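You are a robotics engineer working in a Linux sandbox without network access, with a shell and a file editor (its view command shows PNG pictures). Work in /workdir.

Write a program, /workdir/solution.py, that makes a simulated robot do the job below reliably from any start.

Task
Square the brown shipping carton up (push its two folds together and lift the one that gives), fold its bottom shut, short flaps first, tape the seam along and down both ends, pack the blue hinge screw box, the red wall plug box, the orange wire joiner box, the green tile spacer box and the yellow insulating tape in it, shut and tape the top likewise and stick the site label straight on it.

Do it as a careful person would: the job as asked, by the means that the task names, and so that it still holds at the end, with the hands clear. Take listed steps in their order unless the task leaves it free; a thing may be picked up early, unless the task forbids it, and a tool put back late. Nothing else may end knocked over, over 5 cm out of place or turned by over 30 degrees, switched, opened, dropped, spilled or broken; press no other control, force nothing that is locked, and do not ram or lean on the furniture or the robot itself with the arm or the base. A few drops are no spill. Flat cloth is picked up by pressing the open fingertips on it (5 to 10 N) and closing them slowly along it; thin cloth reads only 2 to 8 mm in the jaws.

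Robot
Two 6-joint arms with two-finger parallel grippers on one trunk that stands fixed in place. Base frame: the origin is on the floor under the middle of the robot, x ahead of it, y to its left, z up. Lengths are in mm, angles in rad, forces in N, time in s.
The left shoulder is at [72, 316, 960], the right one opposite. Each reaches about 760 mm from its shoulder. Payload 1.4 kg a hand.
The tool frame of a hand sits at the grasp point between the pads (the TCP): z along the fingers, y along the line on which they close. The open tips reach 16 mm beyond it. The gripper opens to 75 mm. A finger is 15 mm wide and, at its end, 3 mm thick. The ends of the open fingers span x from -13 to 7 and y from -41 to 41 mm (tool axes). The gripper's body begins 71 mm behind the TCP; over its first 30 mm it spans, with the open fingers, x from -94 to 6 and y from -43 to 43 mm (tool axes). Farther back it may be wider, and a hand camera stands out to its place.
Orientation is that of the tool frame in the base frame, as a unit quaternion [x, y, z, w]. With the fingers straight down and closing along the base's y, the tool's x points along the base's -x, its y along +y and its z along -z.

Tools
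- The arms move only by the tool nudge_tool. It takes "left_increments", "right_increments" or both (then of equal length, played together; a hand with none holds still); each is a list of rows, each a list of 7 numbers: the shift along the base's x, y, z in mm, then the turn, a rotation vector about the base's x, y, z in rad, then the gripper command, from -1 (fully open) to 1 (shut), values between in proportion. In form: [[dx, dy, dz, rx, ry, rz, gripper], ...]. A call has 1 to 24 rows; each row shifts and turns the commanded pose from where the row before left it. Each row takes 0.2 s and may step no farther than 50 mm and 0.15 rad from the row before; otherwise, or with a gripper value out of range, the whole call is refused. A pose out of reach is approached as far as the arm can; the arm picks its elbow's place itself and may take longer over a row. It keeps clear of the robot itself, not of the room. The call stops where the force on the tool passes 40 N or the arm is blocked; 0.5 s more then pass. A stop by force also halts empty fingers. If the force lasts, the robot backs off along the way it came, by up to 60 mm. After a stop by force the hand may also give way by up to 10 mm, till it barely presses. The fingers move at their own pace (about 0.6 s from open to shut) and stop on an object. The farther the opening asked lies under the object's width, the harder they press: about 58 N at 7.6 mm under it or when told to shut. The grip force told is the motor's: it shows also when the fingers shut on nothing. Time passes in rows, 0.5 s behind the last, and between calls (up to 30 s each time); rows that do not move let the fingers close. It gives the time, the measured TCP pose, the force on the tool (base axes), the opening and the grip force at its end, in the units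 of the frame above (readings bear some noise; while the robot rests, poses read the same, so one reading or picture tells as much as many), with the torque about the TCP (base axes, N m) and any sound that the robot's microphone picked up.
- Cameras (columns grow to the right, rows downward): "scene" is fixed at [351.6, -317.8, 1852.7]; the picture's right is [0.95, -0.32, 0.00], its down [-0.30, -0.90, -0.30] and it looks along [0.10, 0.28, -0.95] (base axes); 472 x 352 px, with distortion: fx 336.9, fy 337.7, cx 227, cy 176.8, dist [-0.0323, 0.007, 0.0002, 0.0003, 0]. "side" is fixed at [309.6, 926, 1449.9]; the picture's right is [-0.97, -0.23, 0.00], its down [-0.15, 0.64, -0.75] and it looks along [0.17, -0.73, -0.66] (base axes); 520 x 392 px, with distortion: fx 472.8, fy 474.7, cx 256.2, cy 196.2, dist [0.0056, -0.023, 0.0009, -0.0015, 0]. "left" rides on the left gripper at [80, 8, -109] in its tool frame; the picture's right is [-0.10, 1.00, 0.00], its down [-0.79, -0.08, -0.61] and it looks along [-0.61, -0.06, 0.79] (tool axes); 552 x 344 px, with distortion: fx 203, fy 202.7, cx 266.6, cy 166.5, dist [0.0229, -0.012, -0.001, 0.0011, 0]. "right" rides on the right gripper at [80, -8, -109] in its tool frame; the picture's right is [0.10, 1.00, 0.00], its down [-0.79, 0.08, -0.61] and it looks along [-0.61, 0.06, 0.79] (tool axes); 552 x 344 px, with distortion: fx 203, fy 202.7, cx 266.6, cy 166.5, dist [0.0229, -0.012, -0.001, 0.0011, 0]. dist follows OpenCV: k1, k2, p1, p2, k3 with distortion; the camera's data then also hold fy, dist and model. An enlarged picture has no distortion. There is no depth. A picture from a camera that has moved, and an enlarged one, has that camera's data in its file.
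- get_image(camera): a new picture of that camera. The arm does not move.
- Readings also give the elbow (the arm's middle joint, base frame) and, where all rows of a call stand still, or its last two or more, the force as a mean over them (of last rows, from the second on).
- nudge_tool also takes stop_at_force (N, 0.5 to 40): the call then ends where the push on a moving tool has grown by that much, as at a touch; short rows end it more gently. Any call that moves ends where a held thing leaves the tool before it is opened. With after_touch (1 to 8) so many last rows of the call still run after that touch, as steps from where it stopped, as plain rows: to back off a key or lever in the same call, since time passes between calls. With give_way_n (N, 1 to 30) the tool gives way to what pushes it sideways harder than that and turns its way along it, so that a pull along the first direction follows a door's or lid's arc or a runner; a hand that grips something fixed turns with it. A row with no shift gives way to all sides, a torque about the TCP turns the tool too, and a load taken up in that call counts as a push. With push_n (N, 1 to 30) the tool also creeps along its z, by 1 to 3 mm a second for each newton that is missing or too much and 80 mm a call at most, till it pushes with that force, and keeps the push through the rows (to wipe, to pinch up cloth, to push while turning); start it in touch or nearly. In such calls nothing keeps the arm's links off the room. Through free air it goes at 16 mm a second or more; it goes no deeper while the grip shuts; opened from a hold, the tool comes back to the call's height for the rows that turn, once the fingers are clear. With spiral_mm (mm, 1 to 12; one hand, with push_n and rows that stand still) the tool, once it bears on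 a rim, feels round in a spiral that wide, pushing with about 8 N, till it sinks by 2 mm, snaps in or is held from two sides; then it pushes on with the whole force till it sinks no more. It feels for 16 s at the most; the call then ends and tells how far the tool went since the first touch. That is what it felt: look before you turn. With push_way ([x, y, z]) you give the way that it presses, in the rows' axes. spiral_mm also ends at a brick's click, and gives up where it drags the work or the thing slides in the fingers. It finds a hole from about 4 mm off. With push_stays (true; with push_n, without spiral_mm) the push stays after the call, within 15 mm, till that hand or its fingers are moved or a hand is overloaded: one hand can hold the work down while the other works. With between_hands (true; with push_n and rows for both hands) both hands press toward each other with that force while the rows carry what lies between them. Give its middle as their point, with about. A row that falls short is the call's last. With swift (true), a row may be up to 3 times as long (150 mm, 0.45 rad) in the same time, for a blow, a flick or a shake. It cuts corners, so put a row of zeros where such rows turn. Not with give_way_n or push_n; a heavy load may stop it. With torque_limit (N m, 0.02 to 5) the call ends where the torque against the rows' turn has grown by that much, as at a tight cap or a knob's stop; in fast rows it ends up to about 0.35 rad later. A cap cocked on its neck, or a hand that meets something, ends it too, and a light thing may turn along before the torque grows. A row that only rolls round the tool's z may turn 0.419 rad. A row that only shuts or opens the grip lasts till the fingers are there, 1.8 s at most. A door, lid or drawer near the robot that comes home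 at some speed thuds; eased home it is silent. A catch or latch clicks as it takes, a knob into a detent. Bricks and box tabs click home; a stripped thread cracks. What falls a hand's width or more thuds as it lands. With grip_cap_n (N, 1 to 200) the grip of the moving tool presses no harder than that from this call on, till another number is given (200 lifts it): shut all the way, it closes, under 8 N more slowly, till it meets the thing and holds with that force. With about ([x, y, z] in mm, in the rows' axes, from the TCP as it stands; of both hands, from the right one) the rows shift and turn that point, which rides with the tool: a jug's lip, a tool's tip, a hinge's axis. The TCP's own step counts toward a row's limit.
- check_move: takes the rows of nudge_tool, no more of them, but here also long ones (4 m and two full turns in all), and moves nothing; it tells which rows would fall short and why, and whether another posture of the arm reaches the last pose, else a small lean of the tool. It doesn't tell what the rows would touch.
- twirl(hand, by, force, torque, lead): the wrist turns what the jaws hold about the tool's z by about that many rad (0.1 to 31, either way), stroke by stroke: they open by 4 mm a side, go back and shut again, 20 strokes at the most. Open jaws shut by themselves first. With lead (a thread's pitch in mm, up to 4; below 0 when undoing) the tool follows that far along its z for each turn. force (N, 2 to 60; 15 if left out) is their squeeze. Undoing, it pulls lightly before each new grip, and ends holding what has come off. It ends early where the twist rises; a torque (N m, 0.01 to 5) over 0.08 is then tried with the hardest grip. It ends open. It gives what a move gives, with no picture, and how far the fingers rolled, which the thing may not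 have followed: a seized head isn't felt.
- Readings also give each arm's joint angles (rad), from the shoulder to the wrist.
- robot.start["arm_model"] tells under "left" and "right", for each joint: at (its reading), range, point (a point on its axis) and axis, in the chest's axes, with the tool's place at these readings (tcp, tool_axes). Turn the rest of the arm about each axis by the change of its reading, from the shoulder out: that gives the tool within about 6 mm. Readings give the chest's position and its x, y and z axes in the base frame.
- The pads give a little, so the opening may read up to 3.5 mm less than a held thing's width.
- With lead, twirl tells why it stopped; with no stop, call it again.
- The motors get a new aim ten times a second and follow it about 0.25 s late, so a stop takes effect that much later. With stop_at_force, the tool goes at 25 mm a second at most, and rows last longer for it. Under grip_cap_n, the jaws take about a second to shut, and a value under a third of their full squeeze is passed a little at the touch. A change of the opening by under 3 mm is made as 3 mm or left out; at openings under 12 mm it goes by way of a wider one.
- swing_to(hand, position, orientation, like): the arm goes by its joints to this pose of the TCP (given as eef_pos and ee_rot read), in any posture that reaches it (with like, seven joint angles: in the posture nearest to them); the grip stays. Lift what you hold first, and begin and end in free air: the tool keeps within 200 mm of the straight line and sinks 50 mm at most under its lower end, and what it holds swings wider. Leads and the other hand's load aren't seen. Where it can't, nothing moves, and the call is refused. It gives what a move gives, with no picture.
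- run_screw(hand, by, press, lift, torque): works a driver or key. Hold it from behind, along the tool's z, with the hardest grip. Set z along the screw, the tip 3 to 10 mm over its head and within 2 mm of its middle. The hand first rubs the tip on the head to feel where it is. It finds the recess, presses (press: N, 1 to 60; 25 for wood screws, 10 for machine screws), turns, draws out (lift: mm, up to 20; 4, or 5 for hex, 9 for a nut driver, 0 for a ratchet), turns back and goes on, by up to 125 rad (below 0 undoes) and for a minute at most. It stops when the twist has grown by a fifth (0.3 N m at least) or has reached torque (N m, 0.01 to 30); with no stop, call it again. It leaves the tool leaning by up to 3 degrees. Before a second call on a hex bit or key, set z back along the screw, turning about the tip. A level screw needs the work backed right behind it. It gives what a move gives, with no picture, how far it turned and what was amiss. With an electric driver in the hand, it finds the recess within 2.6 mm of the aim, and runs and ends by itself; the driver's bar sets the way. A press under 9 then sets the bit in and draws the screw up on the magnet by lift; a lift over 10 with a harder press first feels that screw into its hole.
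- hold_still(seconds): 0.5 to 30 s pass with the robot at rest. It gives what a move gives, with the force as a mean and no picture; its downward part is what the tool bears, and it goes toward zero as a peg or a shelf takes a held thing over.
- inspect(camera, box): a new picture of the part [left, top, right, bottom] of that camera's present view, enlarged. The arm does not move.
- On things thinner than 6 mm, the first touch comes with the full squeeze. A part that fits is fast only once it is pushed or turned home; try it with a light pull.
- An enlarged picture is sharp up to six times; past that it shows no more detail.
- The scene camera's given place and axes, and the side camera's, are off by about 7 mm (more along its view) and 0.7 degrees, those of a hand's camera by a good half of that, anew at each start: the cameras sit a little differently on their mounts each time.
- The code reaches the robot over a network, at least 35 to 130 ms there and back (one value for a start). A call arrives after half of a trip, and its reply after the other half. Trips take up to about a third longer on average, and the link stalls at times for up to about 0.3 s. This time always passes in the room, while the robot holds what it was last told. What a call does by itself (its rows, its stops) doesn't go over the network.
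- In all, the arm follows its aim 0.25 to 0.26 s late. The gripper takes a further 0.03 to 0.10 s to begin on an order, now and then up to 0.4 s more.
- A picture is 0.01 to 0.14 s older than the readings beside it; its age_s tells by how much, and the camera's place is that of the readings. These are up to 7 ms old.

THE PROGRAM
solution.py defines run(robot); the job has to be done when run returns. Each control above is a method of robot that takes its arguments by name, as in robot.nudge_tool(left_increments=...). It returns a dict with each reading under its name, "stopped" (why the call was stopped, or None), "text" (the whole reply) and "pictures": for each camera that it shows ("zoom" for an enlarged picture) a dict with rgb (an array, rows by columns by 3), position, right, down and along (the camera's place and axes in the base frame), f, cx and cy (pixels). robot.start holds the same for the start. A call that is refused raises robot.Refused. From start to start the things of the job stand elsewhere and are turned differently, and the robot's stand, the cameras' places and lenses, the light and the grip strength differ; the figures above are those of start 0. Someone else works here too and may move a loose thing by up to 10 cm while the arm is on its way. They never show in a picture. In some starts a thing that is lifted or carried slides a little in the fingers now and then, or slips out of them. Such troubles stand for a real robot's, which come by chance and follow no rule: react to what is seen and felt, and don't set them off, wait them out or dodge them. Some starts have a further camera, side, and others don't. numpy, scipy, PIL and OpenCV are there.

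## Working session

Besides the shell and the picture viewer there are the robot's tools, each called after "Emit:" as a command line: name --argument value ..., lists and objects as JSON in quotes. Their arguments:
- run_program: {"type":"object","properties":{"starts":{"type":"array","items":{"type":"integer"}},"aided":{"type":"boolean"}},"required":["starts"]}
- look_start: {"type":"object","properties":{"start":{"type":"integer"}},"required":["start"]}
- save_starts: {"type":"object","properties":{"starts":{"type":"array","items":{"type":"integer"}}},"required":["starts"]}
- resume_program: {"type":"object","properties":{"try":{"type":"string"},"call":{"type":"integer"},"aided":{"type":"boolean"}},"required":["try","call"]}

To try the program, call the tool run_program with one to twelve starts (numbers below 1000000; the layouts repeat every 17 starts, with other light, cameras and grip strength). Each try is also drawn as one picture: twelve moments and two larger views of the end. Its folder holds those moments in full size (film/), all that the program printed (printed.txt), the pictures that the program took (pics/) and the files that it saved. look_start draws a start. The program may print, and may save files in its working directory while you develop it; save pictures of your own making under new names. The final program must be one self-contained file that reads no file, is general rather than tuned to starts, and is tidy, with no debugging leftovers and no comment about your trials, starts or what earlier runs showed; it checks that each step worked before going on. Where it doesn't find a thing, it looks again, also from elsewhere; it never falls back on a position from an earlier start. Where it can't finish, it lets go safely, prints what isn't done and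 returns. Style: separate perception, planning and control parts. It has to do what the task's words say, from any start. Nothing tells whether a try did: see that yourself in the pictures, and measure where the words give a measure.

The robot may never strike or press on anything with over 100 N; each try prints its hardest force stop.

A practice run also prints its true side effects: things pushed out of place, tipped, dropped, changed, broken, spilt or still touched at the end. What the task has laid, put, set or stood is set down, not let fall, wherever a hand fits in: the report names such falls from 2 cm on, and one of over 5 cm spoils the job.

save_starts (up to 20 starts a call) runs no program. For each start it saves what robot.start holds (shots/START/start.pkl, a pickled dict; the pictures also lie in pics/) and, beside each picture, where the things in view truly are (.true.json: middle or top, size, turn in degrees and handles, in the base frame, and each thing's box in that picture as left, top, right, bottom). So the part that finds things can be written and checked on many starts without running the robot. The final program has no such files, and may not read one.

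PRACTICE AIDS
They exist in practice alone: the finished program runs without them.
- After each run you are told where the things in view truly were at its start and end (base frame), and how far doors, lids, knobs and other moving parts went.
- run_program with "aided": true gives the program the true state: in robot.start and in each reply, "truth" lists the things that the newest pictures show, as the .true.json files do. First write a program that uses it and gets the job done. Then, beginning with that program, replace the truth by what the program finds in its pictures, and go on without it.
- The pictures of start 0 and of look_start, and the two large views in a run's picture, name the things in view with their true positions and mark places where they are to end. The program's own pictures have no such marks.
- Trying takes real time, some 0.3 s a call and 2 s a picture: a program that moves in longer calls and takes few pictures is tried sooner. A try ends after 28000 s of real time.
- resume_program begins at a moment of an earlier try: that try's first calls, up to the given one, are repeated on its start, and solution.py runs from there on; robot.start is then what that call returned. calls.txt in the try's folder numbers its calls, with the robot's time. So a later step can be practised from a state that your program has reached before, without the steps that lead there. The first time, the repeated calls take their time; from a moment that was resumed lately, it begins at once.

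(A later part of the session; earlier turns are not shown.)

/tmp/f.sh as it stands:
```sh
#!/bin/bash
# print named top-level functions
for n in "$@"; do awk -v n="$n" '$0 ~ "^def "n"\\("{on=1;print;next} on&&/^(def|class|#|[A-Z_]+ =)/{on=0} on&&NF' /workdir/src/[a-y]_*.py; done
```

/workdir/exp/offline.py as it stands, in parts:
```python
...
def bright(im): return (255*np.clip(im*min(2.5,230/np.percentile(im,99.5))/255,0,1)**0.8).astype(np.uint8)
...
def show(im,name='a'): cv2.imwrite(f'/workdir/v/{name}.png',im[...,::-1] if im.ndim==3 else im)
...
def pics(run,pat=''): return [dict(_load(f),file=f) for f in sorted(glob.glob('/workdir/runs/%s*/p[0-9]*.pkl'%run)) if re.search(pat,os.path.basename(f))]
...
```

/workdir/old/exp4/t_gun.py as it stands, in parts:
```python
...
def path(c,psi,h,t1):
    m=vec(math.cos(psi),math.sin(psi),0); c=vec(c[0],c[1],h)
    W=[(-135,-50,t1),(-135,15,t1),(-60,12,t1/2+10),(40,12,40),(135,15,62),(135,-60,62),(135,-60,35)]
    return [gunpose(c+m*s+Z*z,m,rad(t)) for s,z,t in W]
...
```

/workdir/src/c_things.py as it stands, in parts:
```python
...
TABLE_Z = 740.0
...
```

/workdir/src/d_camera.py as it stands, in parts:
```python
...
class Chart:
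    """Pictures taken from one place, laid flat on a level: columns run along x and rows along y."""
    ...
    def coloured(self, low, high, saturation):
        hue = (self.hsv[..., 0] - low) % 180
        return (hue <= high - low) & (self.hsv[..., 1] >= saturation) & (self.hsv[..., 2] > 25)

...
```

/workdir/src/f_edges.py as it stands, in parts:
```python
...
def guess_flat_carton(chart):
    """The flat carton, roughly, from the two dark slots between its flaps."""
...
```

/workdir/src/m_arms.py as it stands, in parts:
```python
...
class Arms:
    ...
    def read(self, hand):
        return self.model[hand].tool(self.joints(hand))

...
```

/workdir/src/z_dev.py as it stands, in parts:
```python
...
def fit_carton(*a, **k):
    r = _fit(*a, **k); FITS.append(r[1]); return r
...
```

```bash
cd /workdir
awk '/^== /{on=($2==9)} on' runs/116_start251/log.txt | cut -c1-160 | grep "SEEN\|!!\|==\|put_on_site" | head; sed -n 22,37p runs/115_start251/log.txt | cut -c1-150; /tmp/f.sh find_things look_round search_carton | cut -c1-160; grep -n "survey" src/*.py | cut -c1-140
```

```text
== 9 folding the bottom's long flaps (resume at 213, t=336)
#221 put_on_site:10 L(440 134 890) e(1 -4 -1) F(0 -1 -1) w0.0 R(436 -167 887) e(-3 1 -4) F(-0 1 -1) w0.0 | S(435 -17) y0.0 s-2 (-1 0 61 58)
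   SEEN S(439 -15) y-0.3 s-3 (-4 0 60 59)  TRUE S(435 -17) y0.0 s-2 (-1 0 61 58) fits (1.18 1.16) 2 1.18
   SEEN S(437 -28) y-0.0 s-0 (45 53 81 80)  TRUE S(433 -31) y0.0 s-0 (47 52 87 88) fits (1.19 1.05 0.89 0.80) 4 1.19
#63 look_round:13 R(92 -506 1009) e(2 0 -2) F(-1 2 -2) w74.9
   THINGS blu (3 6 0) -0, red (3 6 0) -2, ora (4 7 0) 1, gre (5 6 0) 1, yel (6 7 0) 30, gun (7 1 0) 0.2, label (2 -1 0) -1.3 | carton L(439 413) y0.0 
== 1 sliding the flat carton within reach (resume at 63, t=76)
#65 slide_flat_carton:3 L(76 509 1005) e(-14 3 -6) F(-0 -0 -1) w0.0 R(95 -512 997) e(5 -6 -14) F(1 -1 -0) w0.0
#67 slide_flat_carton:5 L(438 464 778) e(-1 2 3) F(-2 -1 -0) w0.0
   !! TROUBLE at slide_flat_carton:5 the right hand does not reach there
   !! step failed: the right hand does not reach there
#69 wait:1
#71 recover:10 L(438 466 778) e(-0 1 -0) F(-0 -1 0) w0.0
#73 recover:10 R(95 -512 997) e(0 0 -0) F(0 -0 1) w0.0
#75 recover:16 R(294 -513 1054) e(-3 4 -1) F(-2 1 -2) w0.0
#77 recover:16 L(283 516 1061) e(3 -0 -3) F(3 1 2) w0.0
   SEEN L(373 238) y-0.1 s-88 (0 0 0 0)  TRUE L(370 0) y0.0 s-88 (0 0 0 -0) fits (0.65 0.65 0.63 0.65) 130 1.04
   !! carton seen wrongly
== 1 sliding the flat carton within reach (resume at 77, t=99)
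#84 slide_flat_carton:5 L(375 291 777) e(1 3 2) F(-2 0 1) w0.0
def look_round(w):
    """Surveys the table from above, then from both hands, and calibrates the arms and cameras on what they share."""
    arms, eyes, room = w.arms, w.eyes, w.room
    arms.grip(dict.fromkeys(HANDS, 75))
    for hand in HANDS:
        w.travel(hand, PARKED, UNKNOWN_ROOM)
    survey = eyes.survey()
    marks, pictures, mounts, shots = Marks(survey, find_flat_carton(survey)), {}, {}, {}
    for hand in HANDS:
        pictures[hand] = []
        for q in CALIBRATION_JOINTS:
            w.travel(hand, vec(*q), UNKNOWN_ROOM)
            pictures[hand].append((eyes.picture(hand), arms.joints(hand)))
        w.travel(hand, PARKED, UNKNOWN_ROOM)
        mounts[hand] = find_mount(hand, [view for view, _ in pictures[hand]])
        shots[hand] = [shot for shot in itertools.starmap(marks.shot, pictures[hand]) if shot]
        require(shots[hand], 'the %s hand camera shows nothing to calibrate on' % hand)
    eyes.scene, arms.model, _ = calibrate(eyes.scene, mounts, shots)
    survey = [view.seen_from(eyes.scene) for view in survey]
    known = {hand: [survey] + [[view.seen_from(arms.model[hand].tool(q) * arms.model[hand].mount)] for view, q in pictures[hand]]
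             for hand in HANDS}
    room.carton, w.carton_seen_at = find_flat_carton(survey), arms.moves
    room.board = find_board(Chart(survey, (400, -600), (1100, 500), TABLE_Z, step=2.5)).pose
    room.gun = w.search('right', find_gun, TABLE_Z, *known['right'])
    room.feeder = w.search('right', find_label, LABEL_Z, *known['right'])
    for goods in GOODS:
        pose = w.search('left', functools.partial(find_goods, goods=goods), TABLE_Z, *known['left'])
        room.goods.update({goods: pose} if pose else {})
def search_carton(views, guesses, hidden, reach):
    """The carton in one of the guessed states, but turned, and shifted by up to about `reach`."""
    best = None, 0.0
    for i in range(1, (reach // 24) ** 2 + 1):
        far, turn = 26 * math.sqrt(i), 25 * (i % 3 - 1) * (i > 7)
        starts = [guess.but(x=guess.x + far * cos(137.5 * i), y=guess.y + far * sin(137.5 * i), yaw=guess.yaw + turn) for guess in guesses]
        best = max([best] + [fit_carton(views, start, hidden) for start in starts], key=lambda fit: fit[1])
        if best[1] > 1.05:
            break
    return best[0]
src/h_eyes.py:25:    def survey(self):
src/n_work.py:55:        yield from known or [self.eyes.survey()]
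src/p_steps.py:21:    survey = eyes.survey()
src/p_steps.py:22:    marks, pictures, mounts, shots = Marks(survey, find_flat_carton(survey)), {}, {}, {}
src/p_steps.py:33:    survey = [view.seen_from(eyes.scene) for view in survey]
src/p_steps.py:34:    known = {hand: [survey] + [[view.seen_from(arms.model[hand].tool(q) * arms.model[hand].mount)] for view, q in pictures
src/p_steps.py:36:    room.carton, w.carton_seen_at = find_flat_carton(survey), arms.moves
src/p_steps.py:37:    room.board = find_board(Chart(survey, (400, -600), (1100, 500), TABLE_Z, step=2.5)).pose
src/p_steps.py:348:def survey_gun(w):
src/p_steps.py:376:    for surveys in range(3):
src/p_steps.py:385:        elif surveys:
src/p_steps.py:387:        survey_gun(w)
```

```bash
cd /workdir && ls && cat /tmp/f.sh && /tmp/f.sh find_flat_carton look_round && cat exp/offline.py
```

```text
__pycache__
bak
br
cfg.sh
cs.py
dry.py
exp
lg
lint.py
log.txt
mk.sh
old
ov
ovw.sh
pics
pt.py
pv.py
rep.py
runs
sheet.py
shots
solution.py
src
start0
v
#!/bin/bash
# print named top-level functions
for n in "$@"; do awk -v n="$n" '$0 ~ "^def "n"\\("{on=1;print;next} on&&/^(def|class|#|[A-Z_]+ =)/{on=0} on&&NF' /workdir/src/[a-y]_*.py; done
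def find_flat_carton(views):
    carton, score = fit_carton(views, guess_flat_carton(Chart(views, (170, -450), (750, 400), TABLE_Z + 13)), spread=10)
    require(score > 0.6, 'the flat carton is not to be found')
    return carton
def look_round(w):
    """Surveys the table from above, then from both hands, and calibrates the arms and cameras on what they share."""
    arms, eyes, room = w.arms, w.eyes, w.room
    arms.grip(dict.fromkeys(HANDS, 75))
    for hand in HANDS:
        w.travel(hand, PARKED, UNKNOWN_ROOM)
    survey = eyes.survey()
    marks, pictures, mounts, shots = Marks(survey, find_flat_carton(survey)), {}, {}, {}
    for hand in HANDS:
        pictures[hand] = []
        for q in CALIBRATION_JOINTS:
            w.travel(hand, vec(*q), UNKNOWN_ROOM)
            pictures[hand].append((eyes.picture(hand), arms.joints(hand)))
        w.travel(hand, PARKED, UNKNOWN_ROOM)
        mounts[hand] = find_mount(hand, [view for view, _ in pictures[hand]])
        shots[hand] = [shot for shot in itertools.starmap(marks.shot, pictures[hand]) if shot]
        require(shots[hand], 'the %s hand camera shows nothing to calibrate on' % hand)
    eyes.scene, arms.model, _ = calibrate(eyes.scene, mounts, shots)
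    survey = [view.seen_from(eyes.scene) for view in survey]
    known = {hand: [survey] + [[view.seen_from(arms.model[hand].tool(q) * arms.model[hand].mount)] for view, q in pictures[hand]]
             for hand in HANDS}
    room.carton, w.carton_seen_at = find_flat_carton(survey), arms.moves
    room.board = find_board(Chart(survey, (400, -600), (1100, 500), TABLE_Z, step=2.5)).pose
    room.gun = w.search('right', find_gun, TABLE_Z, *known['right'])
    room.feeder = w.search('right', find_label, LABEL_Z, *known['right'])
    for goods in GOODS:
        pose = w.search('left', functools.partial(find_goods, goods=goods), TABLE_Z, *known['left'])
        room.goods.update({goods: pose} if pose else {})
import glob,pickle,json,sys,os
for f in sorted(glob.glob('/workdir/src/[a-y]_*.py')): exec(compile(open(f).read(),f,'exec'))
np.set_printoptions(precision=1,suppress=True,linewidth=200)
def start(s): return pickle.load(open(f'/workdir/shots/{s}/start.pkl','rb'))
def truth(s):
    T={}
    for f in glob.glob(f'/workdir/shots/{s}/pics/*.true.json'):
        for t in json.load(open(f))['things']: T[t['name'].replace('brown shipping ','')]=t
    return T
def rundir(n): return glob.glob('/workdir/runs/%03d_*'%n)[0]
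def bright(im): return (255*np.clip(im*min(2.5,230/np.percentile(im,99.5))/255,0,1)**0.8).astype(np.uint8)
def grid(ims,cols):
    ims=list(ims)
    while len(ims)%cols: ims.append(ims[0]*0)
    return np.vstack([np.hstack(ims[i:i+cols]) for i in range(0,len(ims),cols)])
def show(im,name='a'): cv2.imwrite(f'/workdir/v/{name}.png',im[...,::-1] if im.ndim==3 else im)
def snaps(n,pat=''):
    return [pickle.load(open(f,'rb')) for f in sorted(glob.glob(rundir(n)+'/s[0-9]*%s*.pkl'%pat))]
def rpose(rd,h): return Pose(rd[h+'_eef_pos'],Rotation.from_quat(rd[h+'_ee_rot']).as_matrix())
def draw_balls(im,v,B,k=1,col=(0,255,0)):
    uv=v.project(B[:,:3]); d=(v.pose.inv()*B[:,:3])[:,2]
    for (a,b),dd,r in zip(uv,d,B[:,3]):
        if dd>10: cv2.circle(im,(int((a+.5)*k),int((b+.5)*k)),max(1,int(k*r*v.K[0,0]/dd)),col,1)

def snaps2(n,s,pat=''):
    return [pickle.load(open(f,'rb')) for f in sorted(glob.glob('/workdir/runs/%03d_start%d/s[0-9]*%s*.pkl'%(n,s,pat)))]
def draw_boxes(v,boxes,hidden=None,k=2,col=(0,255,0),im=None):
    if im is None: im=cv2.resize(bright(v.rgb),None,fx=k,fy=k,interpolation=cv2.INTER_CUBIC)
    P=box_edges(boxes,14); ok=in_sight(v.pose.p,P[:,2],boxes,hidden)
    for u in (v.project(P[ok,2])+.5)*k-.5: cv2.circle(im,(int(u[0]*8),int(u[1]*8)),8,col,-1,cv2.LINE_AA,3)
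    return im
_src=open('/workdir/src/z_dev.py').read()
exec(_src[_src.index('def _load'):_src.index('def _key')]); exec(_src[_src.index('def fmt'):_src.index('def where')]); exec(_src[_src.index('def true_carton'):_src.index('class Spy')])
def pics(run,pat=''): return [dict(_load(f),file=f) for f in sorted(glob.glob('/workdir/runs/%s*/p[0-9]*.pkl'%run)) if re.search(pat,os.path.basename(f))]
Room.gun_zone=None
```

```bash
cd /workdir && cp -r src bak/src_116 && /tmp/f.sh guess_flat_carton fit_carton search_carton && cat src/f_edges.py | head -150
```

```text
def guess_flat_carton(chart):
    """The flat carton, roughly, from the two dark slots between its flaps."""
    grey = np.log(chart.rgb.mean(-1, dtype=np.float32) + 10)
    card = cv2.blur(chart.coloured(8, 30, 45).astype(np.float32), (21, 21)) > 0.6
    dark = cv2.blur(np.minimum(cv2.morphologyEx(grey, cv2.MORPH_BLACKHAT, disc(6 / chart.step)), 0.5) * card, (3, 3))
    along = np.arange(-132, 133, 6)
    weights = np.where(np.abs(along) > LONG_HINGE, 1.0, -0.7)
    guesses = []
    for yaw in range(-40, 41, 2):
        shifts = np.outer(along / chart.step, (cos(yaw), sin(yaw))).round().astype(int)
        score = sum(w * np.roll(dark, -s[::-1], (0, 1)) for w, s in zip(weights, shifts))
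        row, column = np.unravel_index(np.argmax(score), score.shape)
        guesses.append((score[row, column], (*chart.points[row, column], yaw)))
    slots = level_pose(*max(guesses)[1])
    return Carton(*(slots * (50 * Y))[:2], slots.yaw, True, FLAT, UP, UP)
def fit_carton(views, guess, hidden=None, spread=24):
    """The carton near a guess, and how well it fits: 1 or more is a clear fit. `spread` is in mm and degrees."""
    flat, rigid = guess.shear == FLAT, guess.lying or guess.upper == FOLDED
    start = (guess.x, guess.y, guess.yaw) + (() if flat else (guess.shear,) if rigid else (guess.shear, *guess.upper))
    slant = 0.5 if FOLDED in (guess.upper, guess.lower) else 2 + abs(guess.shear) / 8 if guess.lying else spread / 2
    spreads = (spread, spread, spread / 4, slant) + tuple(spread / 2 if abs(angle) > 5 else 2 for angle in guess.upper)
    def carton(x):
        return guess.but(x=x[0], y=x[1], yaw=x[2], shear=FLAT if flat else x[3], upper=tuple(x[4:]) or guess.upper)
    x, score = fit_edges(views, lambda x: carton(x).boxes() + carton(x).tape(), start, spreads[:len(start)], hidden)
    found = carton(x).but(upper=FOLDED) if min(carton(x).upper[:2]) > 70 else carton(x)
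    odd = min(found.upper[:2]) < 70 < max(found.upper[:2]) - 10  # no long flap stays down by itself
    return found, score / (0.68 if flat else 0.73 if rigid else 0.8) - 0.15 * odd
def search_carton(views, guesses, hidden, reach):
    """The carton in one of the guessed states, but turned, and shifted by up to about `reach`."""
    best = None, 0.0
    for i in range(1, (reach // 24) ** 2 + 1):
        far, turn = 26 * math.sqrt(i), 25 * (i % 3 - 1) * (i > 7)
        starts = [guess.but(x=guess.x + far * cos(137.5 * i), y=guess.y + far * sin(137.5 * i), yaw=guess.yaw + turn) for guess in guesses]
        best = max([best] + [fit_carton(views, start, hidden) for start in starts], key=lambda fit: fit[1])
        if best[1] > 1.05:
            break
    return best[0]


# ======================================================================================
# PERCEPTION: the carton, by its edges
# ======================================================================================
def box_edges(boxes, piece):
    """The boxes' longer edges in short pieces: their two ends, and a point just outside each."""
    pieces = []
    for box in boxes:
        for a, b, c in ((0, 1, 2), (1, 2, 0), (2, 0, 1)):
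            if box.half[a] > 10:
                cuts = np.linspace(-box.half[a], box.half[a], max(1, round(2 * box.half[a] / piece)) + 1)
                local = np.zeros((4, len(cuts) - 1, 3, 3))
                local[..., a] = np.column_stack([cuts[:-1], cuts[1:], (cuts[:-1] + cuts[1:]) / 2])
                local[..., b] = vec(1, 1, -1, -1)[:, None, None] * (box.half[b] + vec(0, 0, 0.4))
                local[..., c] = vec(1, -1, 1, -1)[:, None, None] * (box.half[c] + vec(0, 0, 0.4))
                pieces.append(box.pose * local.reshape(-1, 3, 3))
    return np.vstack(pieces)


def in_sight(eye, points, boxes, balls):
    """Which points neither the boxes nor the balls hide from the eye."""
    free = np.ones(len(points), bool)
    for box in boxes:
        start, way = (points - box.pose.p) @ box.pose.R, (eye - points) @ box.pose.R + 1e-9
        ends = np.stack([(-box.half - start) / way, (box.half - start) / way])
        enter, leave = ends.min(0).max(1), ends.max(0).min(1)
        free &= (enter > leave) | (leave < 0) | (enter > 1)
    if balls is not None:
        far = np.linalg.norm(points - eye, axis=1)[:, None]
        offset = balls[:, :3] - eye
        along = (points - eye) / far @ offset.T
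        free &= ~((along > 0) & (along < far) & ((offset ** 2).sum(1) - along ** 2 < (balls[:, 3] + 3) ** 2)).any(1)
    return free


def edge_profiles(view, ends, normals, reach):
    """For each piece of edge, how much of an edge the picture shows at each half pixel across it."""
    picture = cv2.GaussianBlur(np.log(view.rgb.astype(np.float32) + 10), (0, 0), 0.6)
    along = np.linspace(0.12, 0.88, 9)[:, None, None]
    across = np.arange(-2 * reach - 1, 2 * reach + 2)[:, None] / 2
    spots = (ends[:, None, None, 0] * (1 - along) + ends[:, None, None, 1] * along + normals[:, None, None] * across).astype(np.float32)
    rows = spots.reshape(-1, len(across), 2)
    colours = cv2.remap(picture, rows[..., 0], rows[..., 1], cv2.INTER_LINEAR, borderMode=cv2.BORDER_REPLICATE)
    colours = colours.reshape(*spots.shape[:3], 3)
    slope = np.median(colours[:, :, 2:] - colours[:, :, :-2], axis=1)
    strength = np.abs(slope.mean(-1)) + np.abs(slope[..., 0] - slope[..., 2])
    return strength / (strength + 0.03)


def fit_edges(views, build, start, spread, hidden=None, piece=28.0):
    """Parameters for which the boxes that `build` makes of them lie on the pictures' edges.

    Also gives how far, from 0 to 1, the edges in sight stand out from the pictures' grain.
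    """
    x, start, spread = np.array(start, float), np.array(start, float), np.array(spread, float)
    rng = np.random.default_rng(0)
    for scale in (1.0, 0.4, 0.15, 0.05):
        boxes, tables, slopes = build(x), [], []
        pieces = box_edges(boxes, piece)
        nudged = [box_edges(build(x + d), piece)[:, 2] for d in np.diag(0.01 * spread)]
        for view in views:
            pixels = view.project(pieces)
            way = pixels[:, 1] - pixels[:, 0]
            length = np.linalg.norm(way, axis=1) + 1e-9
            keep = view.inside(pixels, 2).all(1) & (length > 5) & (pieces[:, 2, 2] > TABLE_Z - 2)
            keep &= ((pieces[:, 2] - view.pose.p) @ view.pose.R[:, 2] > 30) & in_sight(view.pose.p, pieces[:, 2], boxes, hidden)
            if keep.any():
                normals = (way[:, ::-1] * (1, -1) / length[:, None])[keep]
                slope = scale * np.column_stack([((view.project(n[keep]) - pixels[keep, 2]) * normals).sum(1) * 100 for n in nudged])
                tables.append((view, pixels[keep, :2], normals))
                slopes.append(slope)
        if not tables:
            return x, 0.0
        slopes = np.vstack(slopes)
        reach = int(min(120, 8 + 2.5 * np.linalg.norm(slopes, axis=1).max()))
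        profiles = np.vstack([edge_profiles(*t, reach) for t in tables])
        mean, deviation, rows = np.zeros(len(x)), np.ones(len(x)), np.arange(len(profiles))
        for _ in range(12):
            blur = max(0.6, 0.25 * np.median(np.linalg.norm(slopes * deviation, axis=1)))
            table = cv2.GaussianBlur(profiles, (0, 1), 2 * blur) - cv2.blur(profiles, (int(16 * blur) + 25, 1))
            trials = mean + deviation * rng.normal(size=(2500, len(x)))
            columns = np.clip(2 * (trials @ slopes.T + reach), 0, 4 * reach).round().astype(int)
            score = table[rows, columns].mean(1) - 0.001 * (((x + scale * spread * trials - start) / spread) ** 2).sum(1)
            elite = trials[np.argsort(score)[-60:]]
            mean, deviation = elite.mean(0), 0.3 * deviation + 0.7 * elite.std(0)
        x = x + scale * spread * mean
    near = profiles[rows[:, None], np.clip(2 * (slopes @ mean + reach)[:, None] + np.arange(-16, 17), 0, 4 * reach).round().astype(int)]
    grain = np.median(near)
    return x, float(np.clip(2 * (near[:, 14:19].max(1) - grain) / (1 - grain), 0, 1).mean())


def fit_carton(views, guess, hidden=None, spread=24):
    """The carton near a guess, and how well it fits: 1 or more is a clear fit. `spread` is in mm and degrees."""
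    flat, rigid = guess.shear == FLAT, guess.lying or guess.upper == FOLDED
    start = (guess.x, guess.y, guess.yaw) + (() if flat else (guess.shear,) if rigid else (guess.shear, *guess.upper))
    slant = 0.5 if FOLDED in (guess.upper, guess.lower) else 2 + abs(guess.shear) / 8 if guess.lying else spread / 2
    spreads = (spread, spread, spread / 4, slant) + tuple(spread / 2 if abs(angle) > 5 else 2 for angle in guess.upper)

    def carton(x):
        return guess.but(x=x[0], y=x[1], yaw=x[2], shear=FLAT if flat else x[3], upper=tuple(x[4:]) or guess.upper)

    x, score = fit_edges(views, lambda x: carton(x).boxes() + carton(x).tape(), start, spreads[:len(start)], hidden)
    found = carton(x).but(upper=FOLDED) if min(carton(x).upper[:2]) > 70 else carton(x)
    odd = min(found.upper[:2]) < 70 < max(found.upper[:2]) - 10  # no long flap stays down by itself
    return found, score / (0.68 if flat else 0.73 if rigid else 0.8) - 0.15 * odd


def search_carton(views, guesses, hidden, reach):
    """The carton in one of the guessed states, but turned, and shifted by up to about `reach`."""
    best = None, 0.0
    for i in range(1, (reach // 24) ** 2 + 1):
        far, turn = 26 * math.sqrt(i), 25 * (i % 3 - 1) * (i > 7)
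        starts = [guess.but(x=guess.x + far * cos(137.5 * i), y=guess.y + far * sin(137.5 * i), yaw=guess.yaw + turn) for guess in guesses]
        best = max([best] + [fit_carton(views, start, hidden) for start in starts], key=lambda fit: fit[1])
        if best[1] > 1.05:
            break
    return best[0]


def guess_flat_carton(chart):
    """The flat carton, roughly, from the two dark slots between its flaps."""
    grey = np.log(chart.rgb.mean(-1, dtype=np.float32) + 10)
    card = cv2.blur(chart.coloured(8, 30, 45).astype(np.float32), (21, 21)) > 0.6
    dark = cv2.blur(np.minimum(cv2.morphologyEx(grey, cv2.MORPH_BLACKHAT, disc(6 / chart.step)), 0.5) * card, (3, 3))
    along = np.arange(-132, 133, 6)
    weights = np.where(np.abs(along) > LONG_HINGE, 1.0, -0.7)
    guesses = []
    for yaw in range(-40, 41, 2):
        shifts = np.outer(along / chart.step, (cos(yaw), sin(yaw))).round().astype(int)
        score = sum(w * np.roll(dark, -s[::-1], (0, 1)) for w, s in zip(weights, shifts))
        row, column = np.unravel_index(np.argmax(score), score.shape)
        guesses.append((score[row, column], (*chart.points[row, column], yaw)))
    slots = level_pose(*max(guesses)[1])
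    return Carton(*(slots * (50 * Y))[:2], slots.yaw, True, FLAT, UP, UP)
```

```bash
cd /workdir && cat src/h_eyes.py | head -220; ls runs/115_start251/ | head -40
```

```text
# ======================================================================================
# PERCEPTION: taking pictures
# ======================================================================================
class Eyes:
    """Takes pictures and finds the things in them. `body` tells where the arms are."""

    def __init__(self, robot, body):
        self.robot, self.body = robot, body
        self.lenses = {camera: View(robot.start['pictures'][camera]) for camera in ('scene', *HANDS)}
        self.scene = self.lenses['scene'].pose

    def place(self, camera):
        return self.scene if camera == 'scene' else self.body.read(camera) * self.body.model[camera].mount

    def picture(self, camera, points=None):
        """A camera's whole picture, or the part of it that holds the points, enlarged."""
        pose = self.place(camera)
        if points is None:
            return View(self.robot.get_image(camera=camera)['pictures'][camera], pose)
        box = self.lenses[camera].seen_from(pose).window(points)
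        return View(self.robot.inspect(camera=camera, box=box)['pictures']['zoom'], pose)

    def survey(self):
        """The scene camera's picture, then enlarged parts of it that cover the work."""
        tiles = [corners((340, 430, 0)) + (x, y, TABLE_Z) for x in (350, 650) for y in (400, -400, 0)]
        return [self.picture('scene', points) for points in [None] + tiles]

    def chart(self, camera, centre, reach, z=TABLE_Z):
        """A new chart of the surroundings of a point."""
        around = corners((2 * reach, 2 * reach, 0)) + (*centre[:2], z)
        view = self.picture(camera, around if camera == 'scene' else None)
        return Chart([view], around[0, :2], around[-1, :2], z, step=1.0)

    def hidden(self):
        """Balls round what of the robot may hide a thing from the scene camera."""
        return np.vstack([self.body.balls(hand) for hand in HANDS])

    def carton(self, guesses):
        """The carton in the likeliest of the states that it may be in; it is sought farther afield if none fits well."""
        hidden = self.hidden()

        def views(cartons, margin):
            points = np.vstack([box.corners() for carton in cartons for box in carton.boxes()])
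            return [self.picture('scene', np.vstack([points + margin, points - margin]))]

        close = views(guesses, 25)
        fits = [fit_carton(close, guess, hidden) for guess in guesses]
        carton, score = max(fits, key=lambda fit: fit[1] + 0.1 * (fit is fits[0] and fit[0].lying))
        for reach, doubtful in ((120, 1.0), (260, 0.85)):
            if score < doubtful:
                elsewhere = search_carton(views(guesses, reach - 10), guesses, hidden, reach)
                carton, score = max((carton, score), fit_carton(views([elsewhere], 25), elsewhere, hidden, 10), key=lambda fit: fit[1])
        require(score > 0.8, 'the carton is not to be made out')
        return carton

    def held_gun(self):
        """The tape gun in the frame of the hand that shows it, or None."""
        tool = self.body.read('right')
        middle = tool * GUN_HELD * GUN_MASS_CENTRE
        pose, misfit = find_held_gun(self.chart('scene', middle, 190, middle[2]), tool * GUN_HELD)
        return tool.inv() * pose if misfit < 2 * WELL_SEEN else None
calls.txt
ck_0.0_11020.pkl
ck_155.3_10322.pkl
ck_188.0_10371.pkl
ck_248.4_10337.pkl
ck_281.5_10317.pkl
ck_309.6_10315.pkl
ck_336.2_10341.pkl
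ck_355.8_10330.pkl
ck_371.2_10326.pkl
ck_387.3_10325.pkl
ck_76.3_12719.pkl
ck_98.9_10348.pkl
film
film.png
hist.pkl
log.txt
p0007_survey_scene.pkl
p0008_survey_scene.pkl
p0009_survey_scene.pkl
p0010_survey_scene.pkl
p0011_survey_scene.pkl
p0012_survey_scene.pkl
p0013_survey_scene.pkl
p0016_look_round_left.pkl
p0019_look_round_left.pkl
p0022_look_round_left.pkl
p0025_look_round_left.pkl
p0028_look_round_left.pkl
p0031_look_round_left.pkl
p0036_look_round_left.pkl
p0041_look_round_right.pkl
p0044_look_round_right.pkl
p0047_look_round_right.pkl
p0050_look_round_right.pkl
p0053_look_round_right.pkl
p0056_look_round_right.pkl
p0061_look_round_right.pkl
p0078_views_scene.pkl
p0079_views_scene.pkl
```

```bash
cd /workdir && export OMP_NUM_THREADS=1 && cat > /tmp/t1.py <<'E'
exec(open('exp/offline.py').read())
P=pics('115_start251','survey')
print([ (os.path.basename(p['file']), list(p.keys())) for p in P[:1]])
V=[p['view'] for p in P]
ch=Chart(V,(170,-450),(750,400),TABLE_Z+13)
g=guess_flat_carton(ch); print(g)
c,s=fit_carton(V,g,spread=10); print(c,s)
print([t for t in P[0]['truth']] if isinstance(P[0]['truth'],dict) else [t['name'] for t in P[0]['truth']])
show(bright(ch.rgb)[::-1].transpose(1,0,2)[::-1].copy() if False else cv2.resize(bright(ch.rgb),None,fx=2,fy=2))
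E
rm -f v/a.png; python3 /tmp/t1.py; head -30 runs/115_start251/log.txt
```

```text
[('p0007_survey_scene.pkl', ['view', 'truth', 'balls', 'tools', 'room', 'guesses', 'widths', 'file'])]
Carton(x=np.float64(447.72642316338266), y=np.float64(404.72609476841365), yaw=-6.000000000000001, lying=True, shear=-88.0, upper=(0, 0, 0, 0), lower=(0, 0, 0, 0))
Carton(x=np.float64(441.83354296696217), y=np.float64(427.44817721582507), yaw=np.float64(0.6504775364951981), lying=True, shear=-88.0, upper=(0, 0, 0, 0), lower=(0, 0, 0, 0)) 0.6526677924043992
['carton', 'blue hinge screw box', 'carton inside', 'red wall plug box', 'orange wire joiner box', 'green tile spacer box', 'yellow insulating tape', 'site label', 'carton back bottom flap', 'carton back wall', 'carton front bottom flap', 'carton right bottom flap', 'carton right wall', 'carton left bottom flap', 'carton left wall', 'carton back top flap', 'label feeder', 'red tape gun']
== 0 finding the things (resume at 0, t=0)
#2 look_round:3 L(318 241 1005) e(0 0 0) F(-0 0 0) w74.9 R(327 -90 944) e(0 0 0) F(-0 0 -1) w74.9 | L(370 0) y0.0 s-88 (0 0 0 -0)
#4 look_round:5 L(91 505 1011) e(1 -1 0) F(0 -2 -2) w74.9
#6 look_round:5 R(91 -508 1012) e(1 -2 1) F(0 -0 1) w74.9
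#15 look_round:11 L(418 313 869) e(-1 1 4) F(1 1 -0) w74.9
#18 look_round:11 L(453 275 958) e(1 0 0) F(-4 0 -2) w74.9
#21 look_round:11 L(357 15 852) e(-0 1 1) F(-4 4 -1) w74.9
#24 look_round:11 L(471 25 859) e(-0 -2 2) F(2 -2 -0) w74.9
#27 look_round:11 L(404 -14 893) e(1 2 -3) F(1 -1 1) w74.9
#30 look_round:11 L(389 169 891) e(1 -2 -0) F(1 0 0) w74.9
#33 look_round:11 L(320 389 879) e(6 -21 -5) F(-1 -2 1) w74.9
#35 look_round:11 L(313 409 885) e(-1 -0 1) F(-1 -2 0) w74.9
#38 look_round:13 L(92 507 1010) e(2 1 -1) F(1 1 -1) w74.9
#40 look_round:11 R(418 -312 868) e(-0 -0 2) F(-2 2 0) w74.9
#43 look_round:11 R(451 -275 958) e(-1 -0 1) F(-4 1 -2) w74.9
#46 look_round:11 R(359 -14 853) e(2 -1 2) F(1 2 0) w74.9
#49 look_round:11 R(470 -26 861) e(-1 1 4) F(-3 -3 -1) w74.9
#52 look_round:11 R(404 17 895) e(0 1 -1) F(1 1 1) w74.9
#55 look_round:11 R(388 -169 891) e(-1 2 -1) F(0 2 1) w74.9
#58 look_round:11 R(319 -388 877) e(6 22 -8) F(-0 1 -0) w74.9
#60 look_round:11 R(313 -409 885) e(-1 1 0) F(-0 -1 0) w74.9
#63 look_round:13 R(92 -506 1009) e(2 0 -2) F(-1 2 -2) w74.9
   THINGS blu (3 6 0) -0, red (3 6 0) -2, ora (4 7 0) 1, gre (5 6 0) 1, yel (6 7 0) 30, gun (7 1 0) 0.2, label (2 -1 0) -1.3 | carton L(439 413) y0.0 s-88 (0 0 0 0) TRUE L(370 0) y0.0 s-88 (0 0 0 -0) | board (675 -96 740)
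== 1 sliding the flat carton within reach (resume at 63, t=76)
#65 slide_flat_carton:3 L(76 509 1005) e(-14 3 -6) F(-0 -0 -1) w0.0 R(95 -512 997) e(5 -6 -14) F(1 -1 -0) w0.0
#67 slide_flat_carton:5 L(438 464 778) e(-1 2 3) F(-2 -1 -0) w0.0
   !! TROUBLE at slide_flat_carton:5 the right hand does not reach there
   !! step failed: the right hand does not reach there
#69 wait:1
#71 recover:10 L(438 466 778) e(-0 1 -0) F(-0 -1 0) w0.0
```

View /workdir/v/a.png

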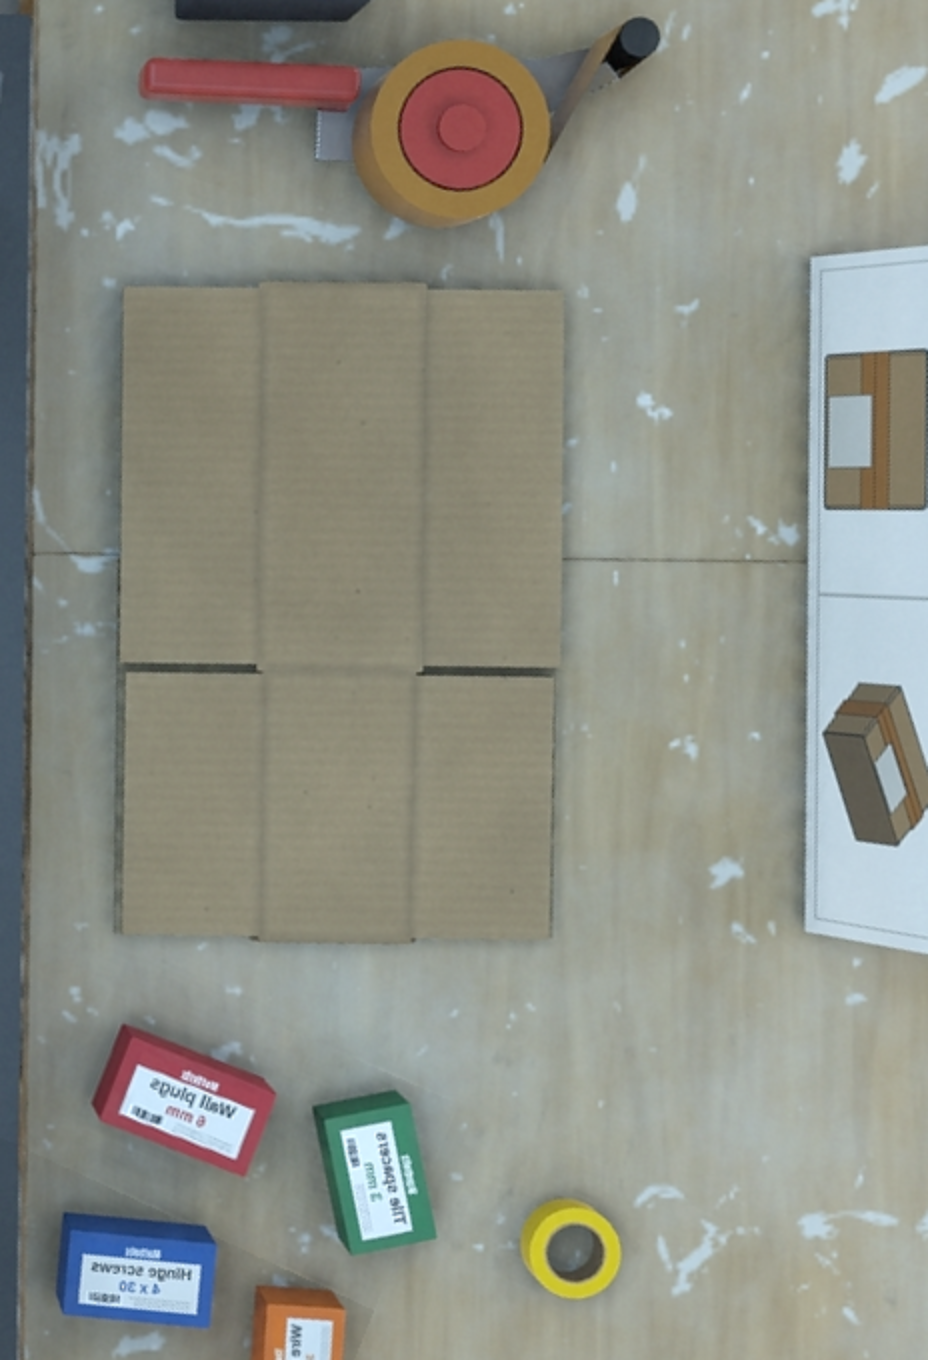

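```bash
cd /workdir && export OMP_NUM_THREADS=1 && sed -n '/^class Chart/,/^def /p' src/d_camera.py && grep -n "coloured(" src/*.py && cat > /tmp/t1.py <<'E'
exec(open('exp/offline.py').read())
P=pics('115_start251','survey')
V=[p['view'] for p in P]
ch=Chart(V,(170,-450),(750,400),TABLE_Z+13)
hsv=cv2.cvtColor(ch.rgb,cv2.COLOR_RGB2HSV)
print(hsv[200:400,100:300].reshape(-1,3).mean(0),hsv[200:400,100:300].reshape(-1,3).std(0), ch.rgb[200:400,100:300].reshape(-1,3).mean(0), ch.rgb[200:400,300:390].reshape(-1,3).mean(0))
print(ch.coloured(8,30,45)[200:400,100:250].mean())
E
python3 /tmp/t1.py
```

```text
class Chart:
    """Pictures taken from one place, laid flat on a level: columns run along x and rows along y."""

    def __init__(self, views, low, high, z, step=1.25):
        self.eye, self.low, self.z, self.step = views[0].pose.p, np.array(low, float), z, step
        x, y = np.meshgrid(np.arange(low[0], high[0], step), np.arange(low[1], high[1], step))
        self.points = np.dstack([x, y, np.full_like(x, z)])
        self.paint(views)

    def paint(self, views):
        self.rgb = np.zeros(self.points.shape, np.uint8)
        for view in views:
            colours, seen = view.sample(self.points)
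            self.rgb[seen] = colours[seen]
        self.hsv = cv2.cvtColor(cv2.GaussianBlur(self.rgb, (0, 0), 0.8), cv2.COLOR_RGB2HSV).astype(np.int16)

    def coloured(self, low, high, saturation):
        hue = (self.hsv[..., 0] - low) % 180
        return (hue <= high - low) & (self.hsv[..., 1] >= saturation) & (self.hsv[..., 2] > 25)

    def patches(self, mask, least, close=3.0, thin=2.0):
        """Convex outlines (x, y) of the mask's patches of at least that area, the largest first."""
        mask = cv2.morphologyEx(mask.astype(np.uint8), cv2.MORPH_CLOSE, disc(close / self.step))
        cv2.drawContours(mask, cv2.findContours(mask, cv2.RETR_EXTERNAL, cv2.CHAIN_APPROX_SIMPLE)[0], -1, 1, cv2.FILLED)
        mask = cv2.morphologyEx(mask, cv2.MORPH_OPEN, disc(thin / self.step))
        hulls = [cv2.convexHull(c) for c in cv2.findContours(mask, cv2.RETR_EXTERNAL, cv2.CHAIN_APPROX_SIMPLE)[0]]
        hulls = [(self.low + self.step * h[:, 0]).astype(np.float32) for h in hulls]
        return sorted((h for h in hulls if cv2.contourArea(h) >= least), key=cv2.contourArea, reverse=True)

    def shadow(self, points):
        """Where points in space show on the chart."""
        return self.eye[:2] + (points - self.eye)[..., :2] * ((self.eye[2] - self.z) / np.maximum(self.eye[2] - points[..., 2:], 20))

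    def fit(self, pairs, plane, yaws):
        """The pose, slid and turned in a plane, that lays each shape's outline on its patch, and the misfit in mm."""
        reach = [(patch @ DIRECTIONS.T).max(0) for _, patch in pairs]

        def place(x):
            return plane * level_pose(x[0], x[1], 0, x[2])

        def misfit(x):
            gaps = np.concatenate([(self.shadow(place(x) * shape) @ DIRECTIONS.T).max(0) - r for (shape, _), r in zip(pairs, reach)])
            return gaps - np.clip(np.median(gaps), -1.5, 1.5)

        x, y, _ = plane.inv() * (*pairs[0][1].mean(0), self.z)
        best = min((least_squares(misfit, [x, y, yaw], loss='cauchy') for yaw in yaws), key=lambda r: r.cost)
        return place(best.x), float(np.sqrt(np.mean(best.fun ** 2)))

    def overlay(self, outlines, agreements):
        """Paints convex shapes in space, each in a numbered colour, over one another; sums how well the chart agrees, and how well it could."""
        shadows = [(self.shadow(points) - self.low) / self.step for _, points in outlines]
        low, high = np.clip([np.vstack(shadows).min(0), np.vstack(shadows).max(0) + 2], 0, self.rgb.shape[1::-1]).astype(int)
        painted = np.full((high - low)[::-1] + 1, 255, np.uint8)
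        for (colour, _), shadow in zip(outlines, shadows):
            cv2.fillConvexPoly(painted, cv2.convexHull(np.round(16 * (shadow - low)).astype(np.int32)), colour, shift=4)
        spots = [agreement[low[1]:high[1], low[0]:high[0]][painted[:-1, :-1] == colour] for colour, agreement in enumerate(agreements)]
        return vec(*map(np.sum, spots)), vec(*map(len, spots))
src/d_camera.py:77:    def coloured(self, low, high, saturation):
src/e_find.py:24:    patches = [p for glare in (1, 0.75) for p in chart.patches(chart.coloured(low, high, glare * saturation), 0.3 * length * width)[:5]]
src/e_find.py:55:    patches = chart.patches(chart.coloured(*goods.colour) & lit, 0.15 * face)
src/e_find.py:64:        for handle, hub in itertools.permutations(chart.patches(chart.coloured(low, high, share * saturation), 1500, close=1.5)[:6], 2):
src/e_find.py:75:    warmth = cv2.GaussianBlur(warmth - np.median(np.append(warmth[chart.coloured(8, 35, 30)], 0.25)), (0, 0), 0.8)
src/e_find.py:77:    red = np.where(chart.coloured(*GUN_RED[:2], 60), 1.0, other)
src/e_find.py:78:    brown = np.where(chart.coloured(8, 24, 30), np.clip(5 * (warmth - 0.3), -0.7, 1), other)
src/e_find.py:208:    table, fits = np.median(blue[chart.coloured(8, 35, 30)]), []
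src/f_edges.py:124:    card = cv2.blur(chart.coloured(8, 30, 45).astype(np.float32), (21, 21)) > 0.6
[28.1 46.3 94.9] [7.7 9.  8.7] [94.4 92.6 77.8] [108.1 111.4 100.2]
0.9067
```

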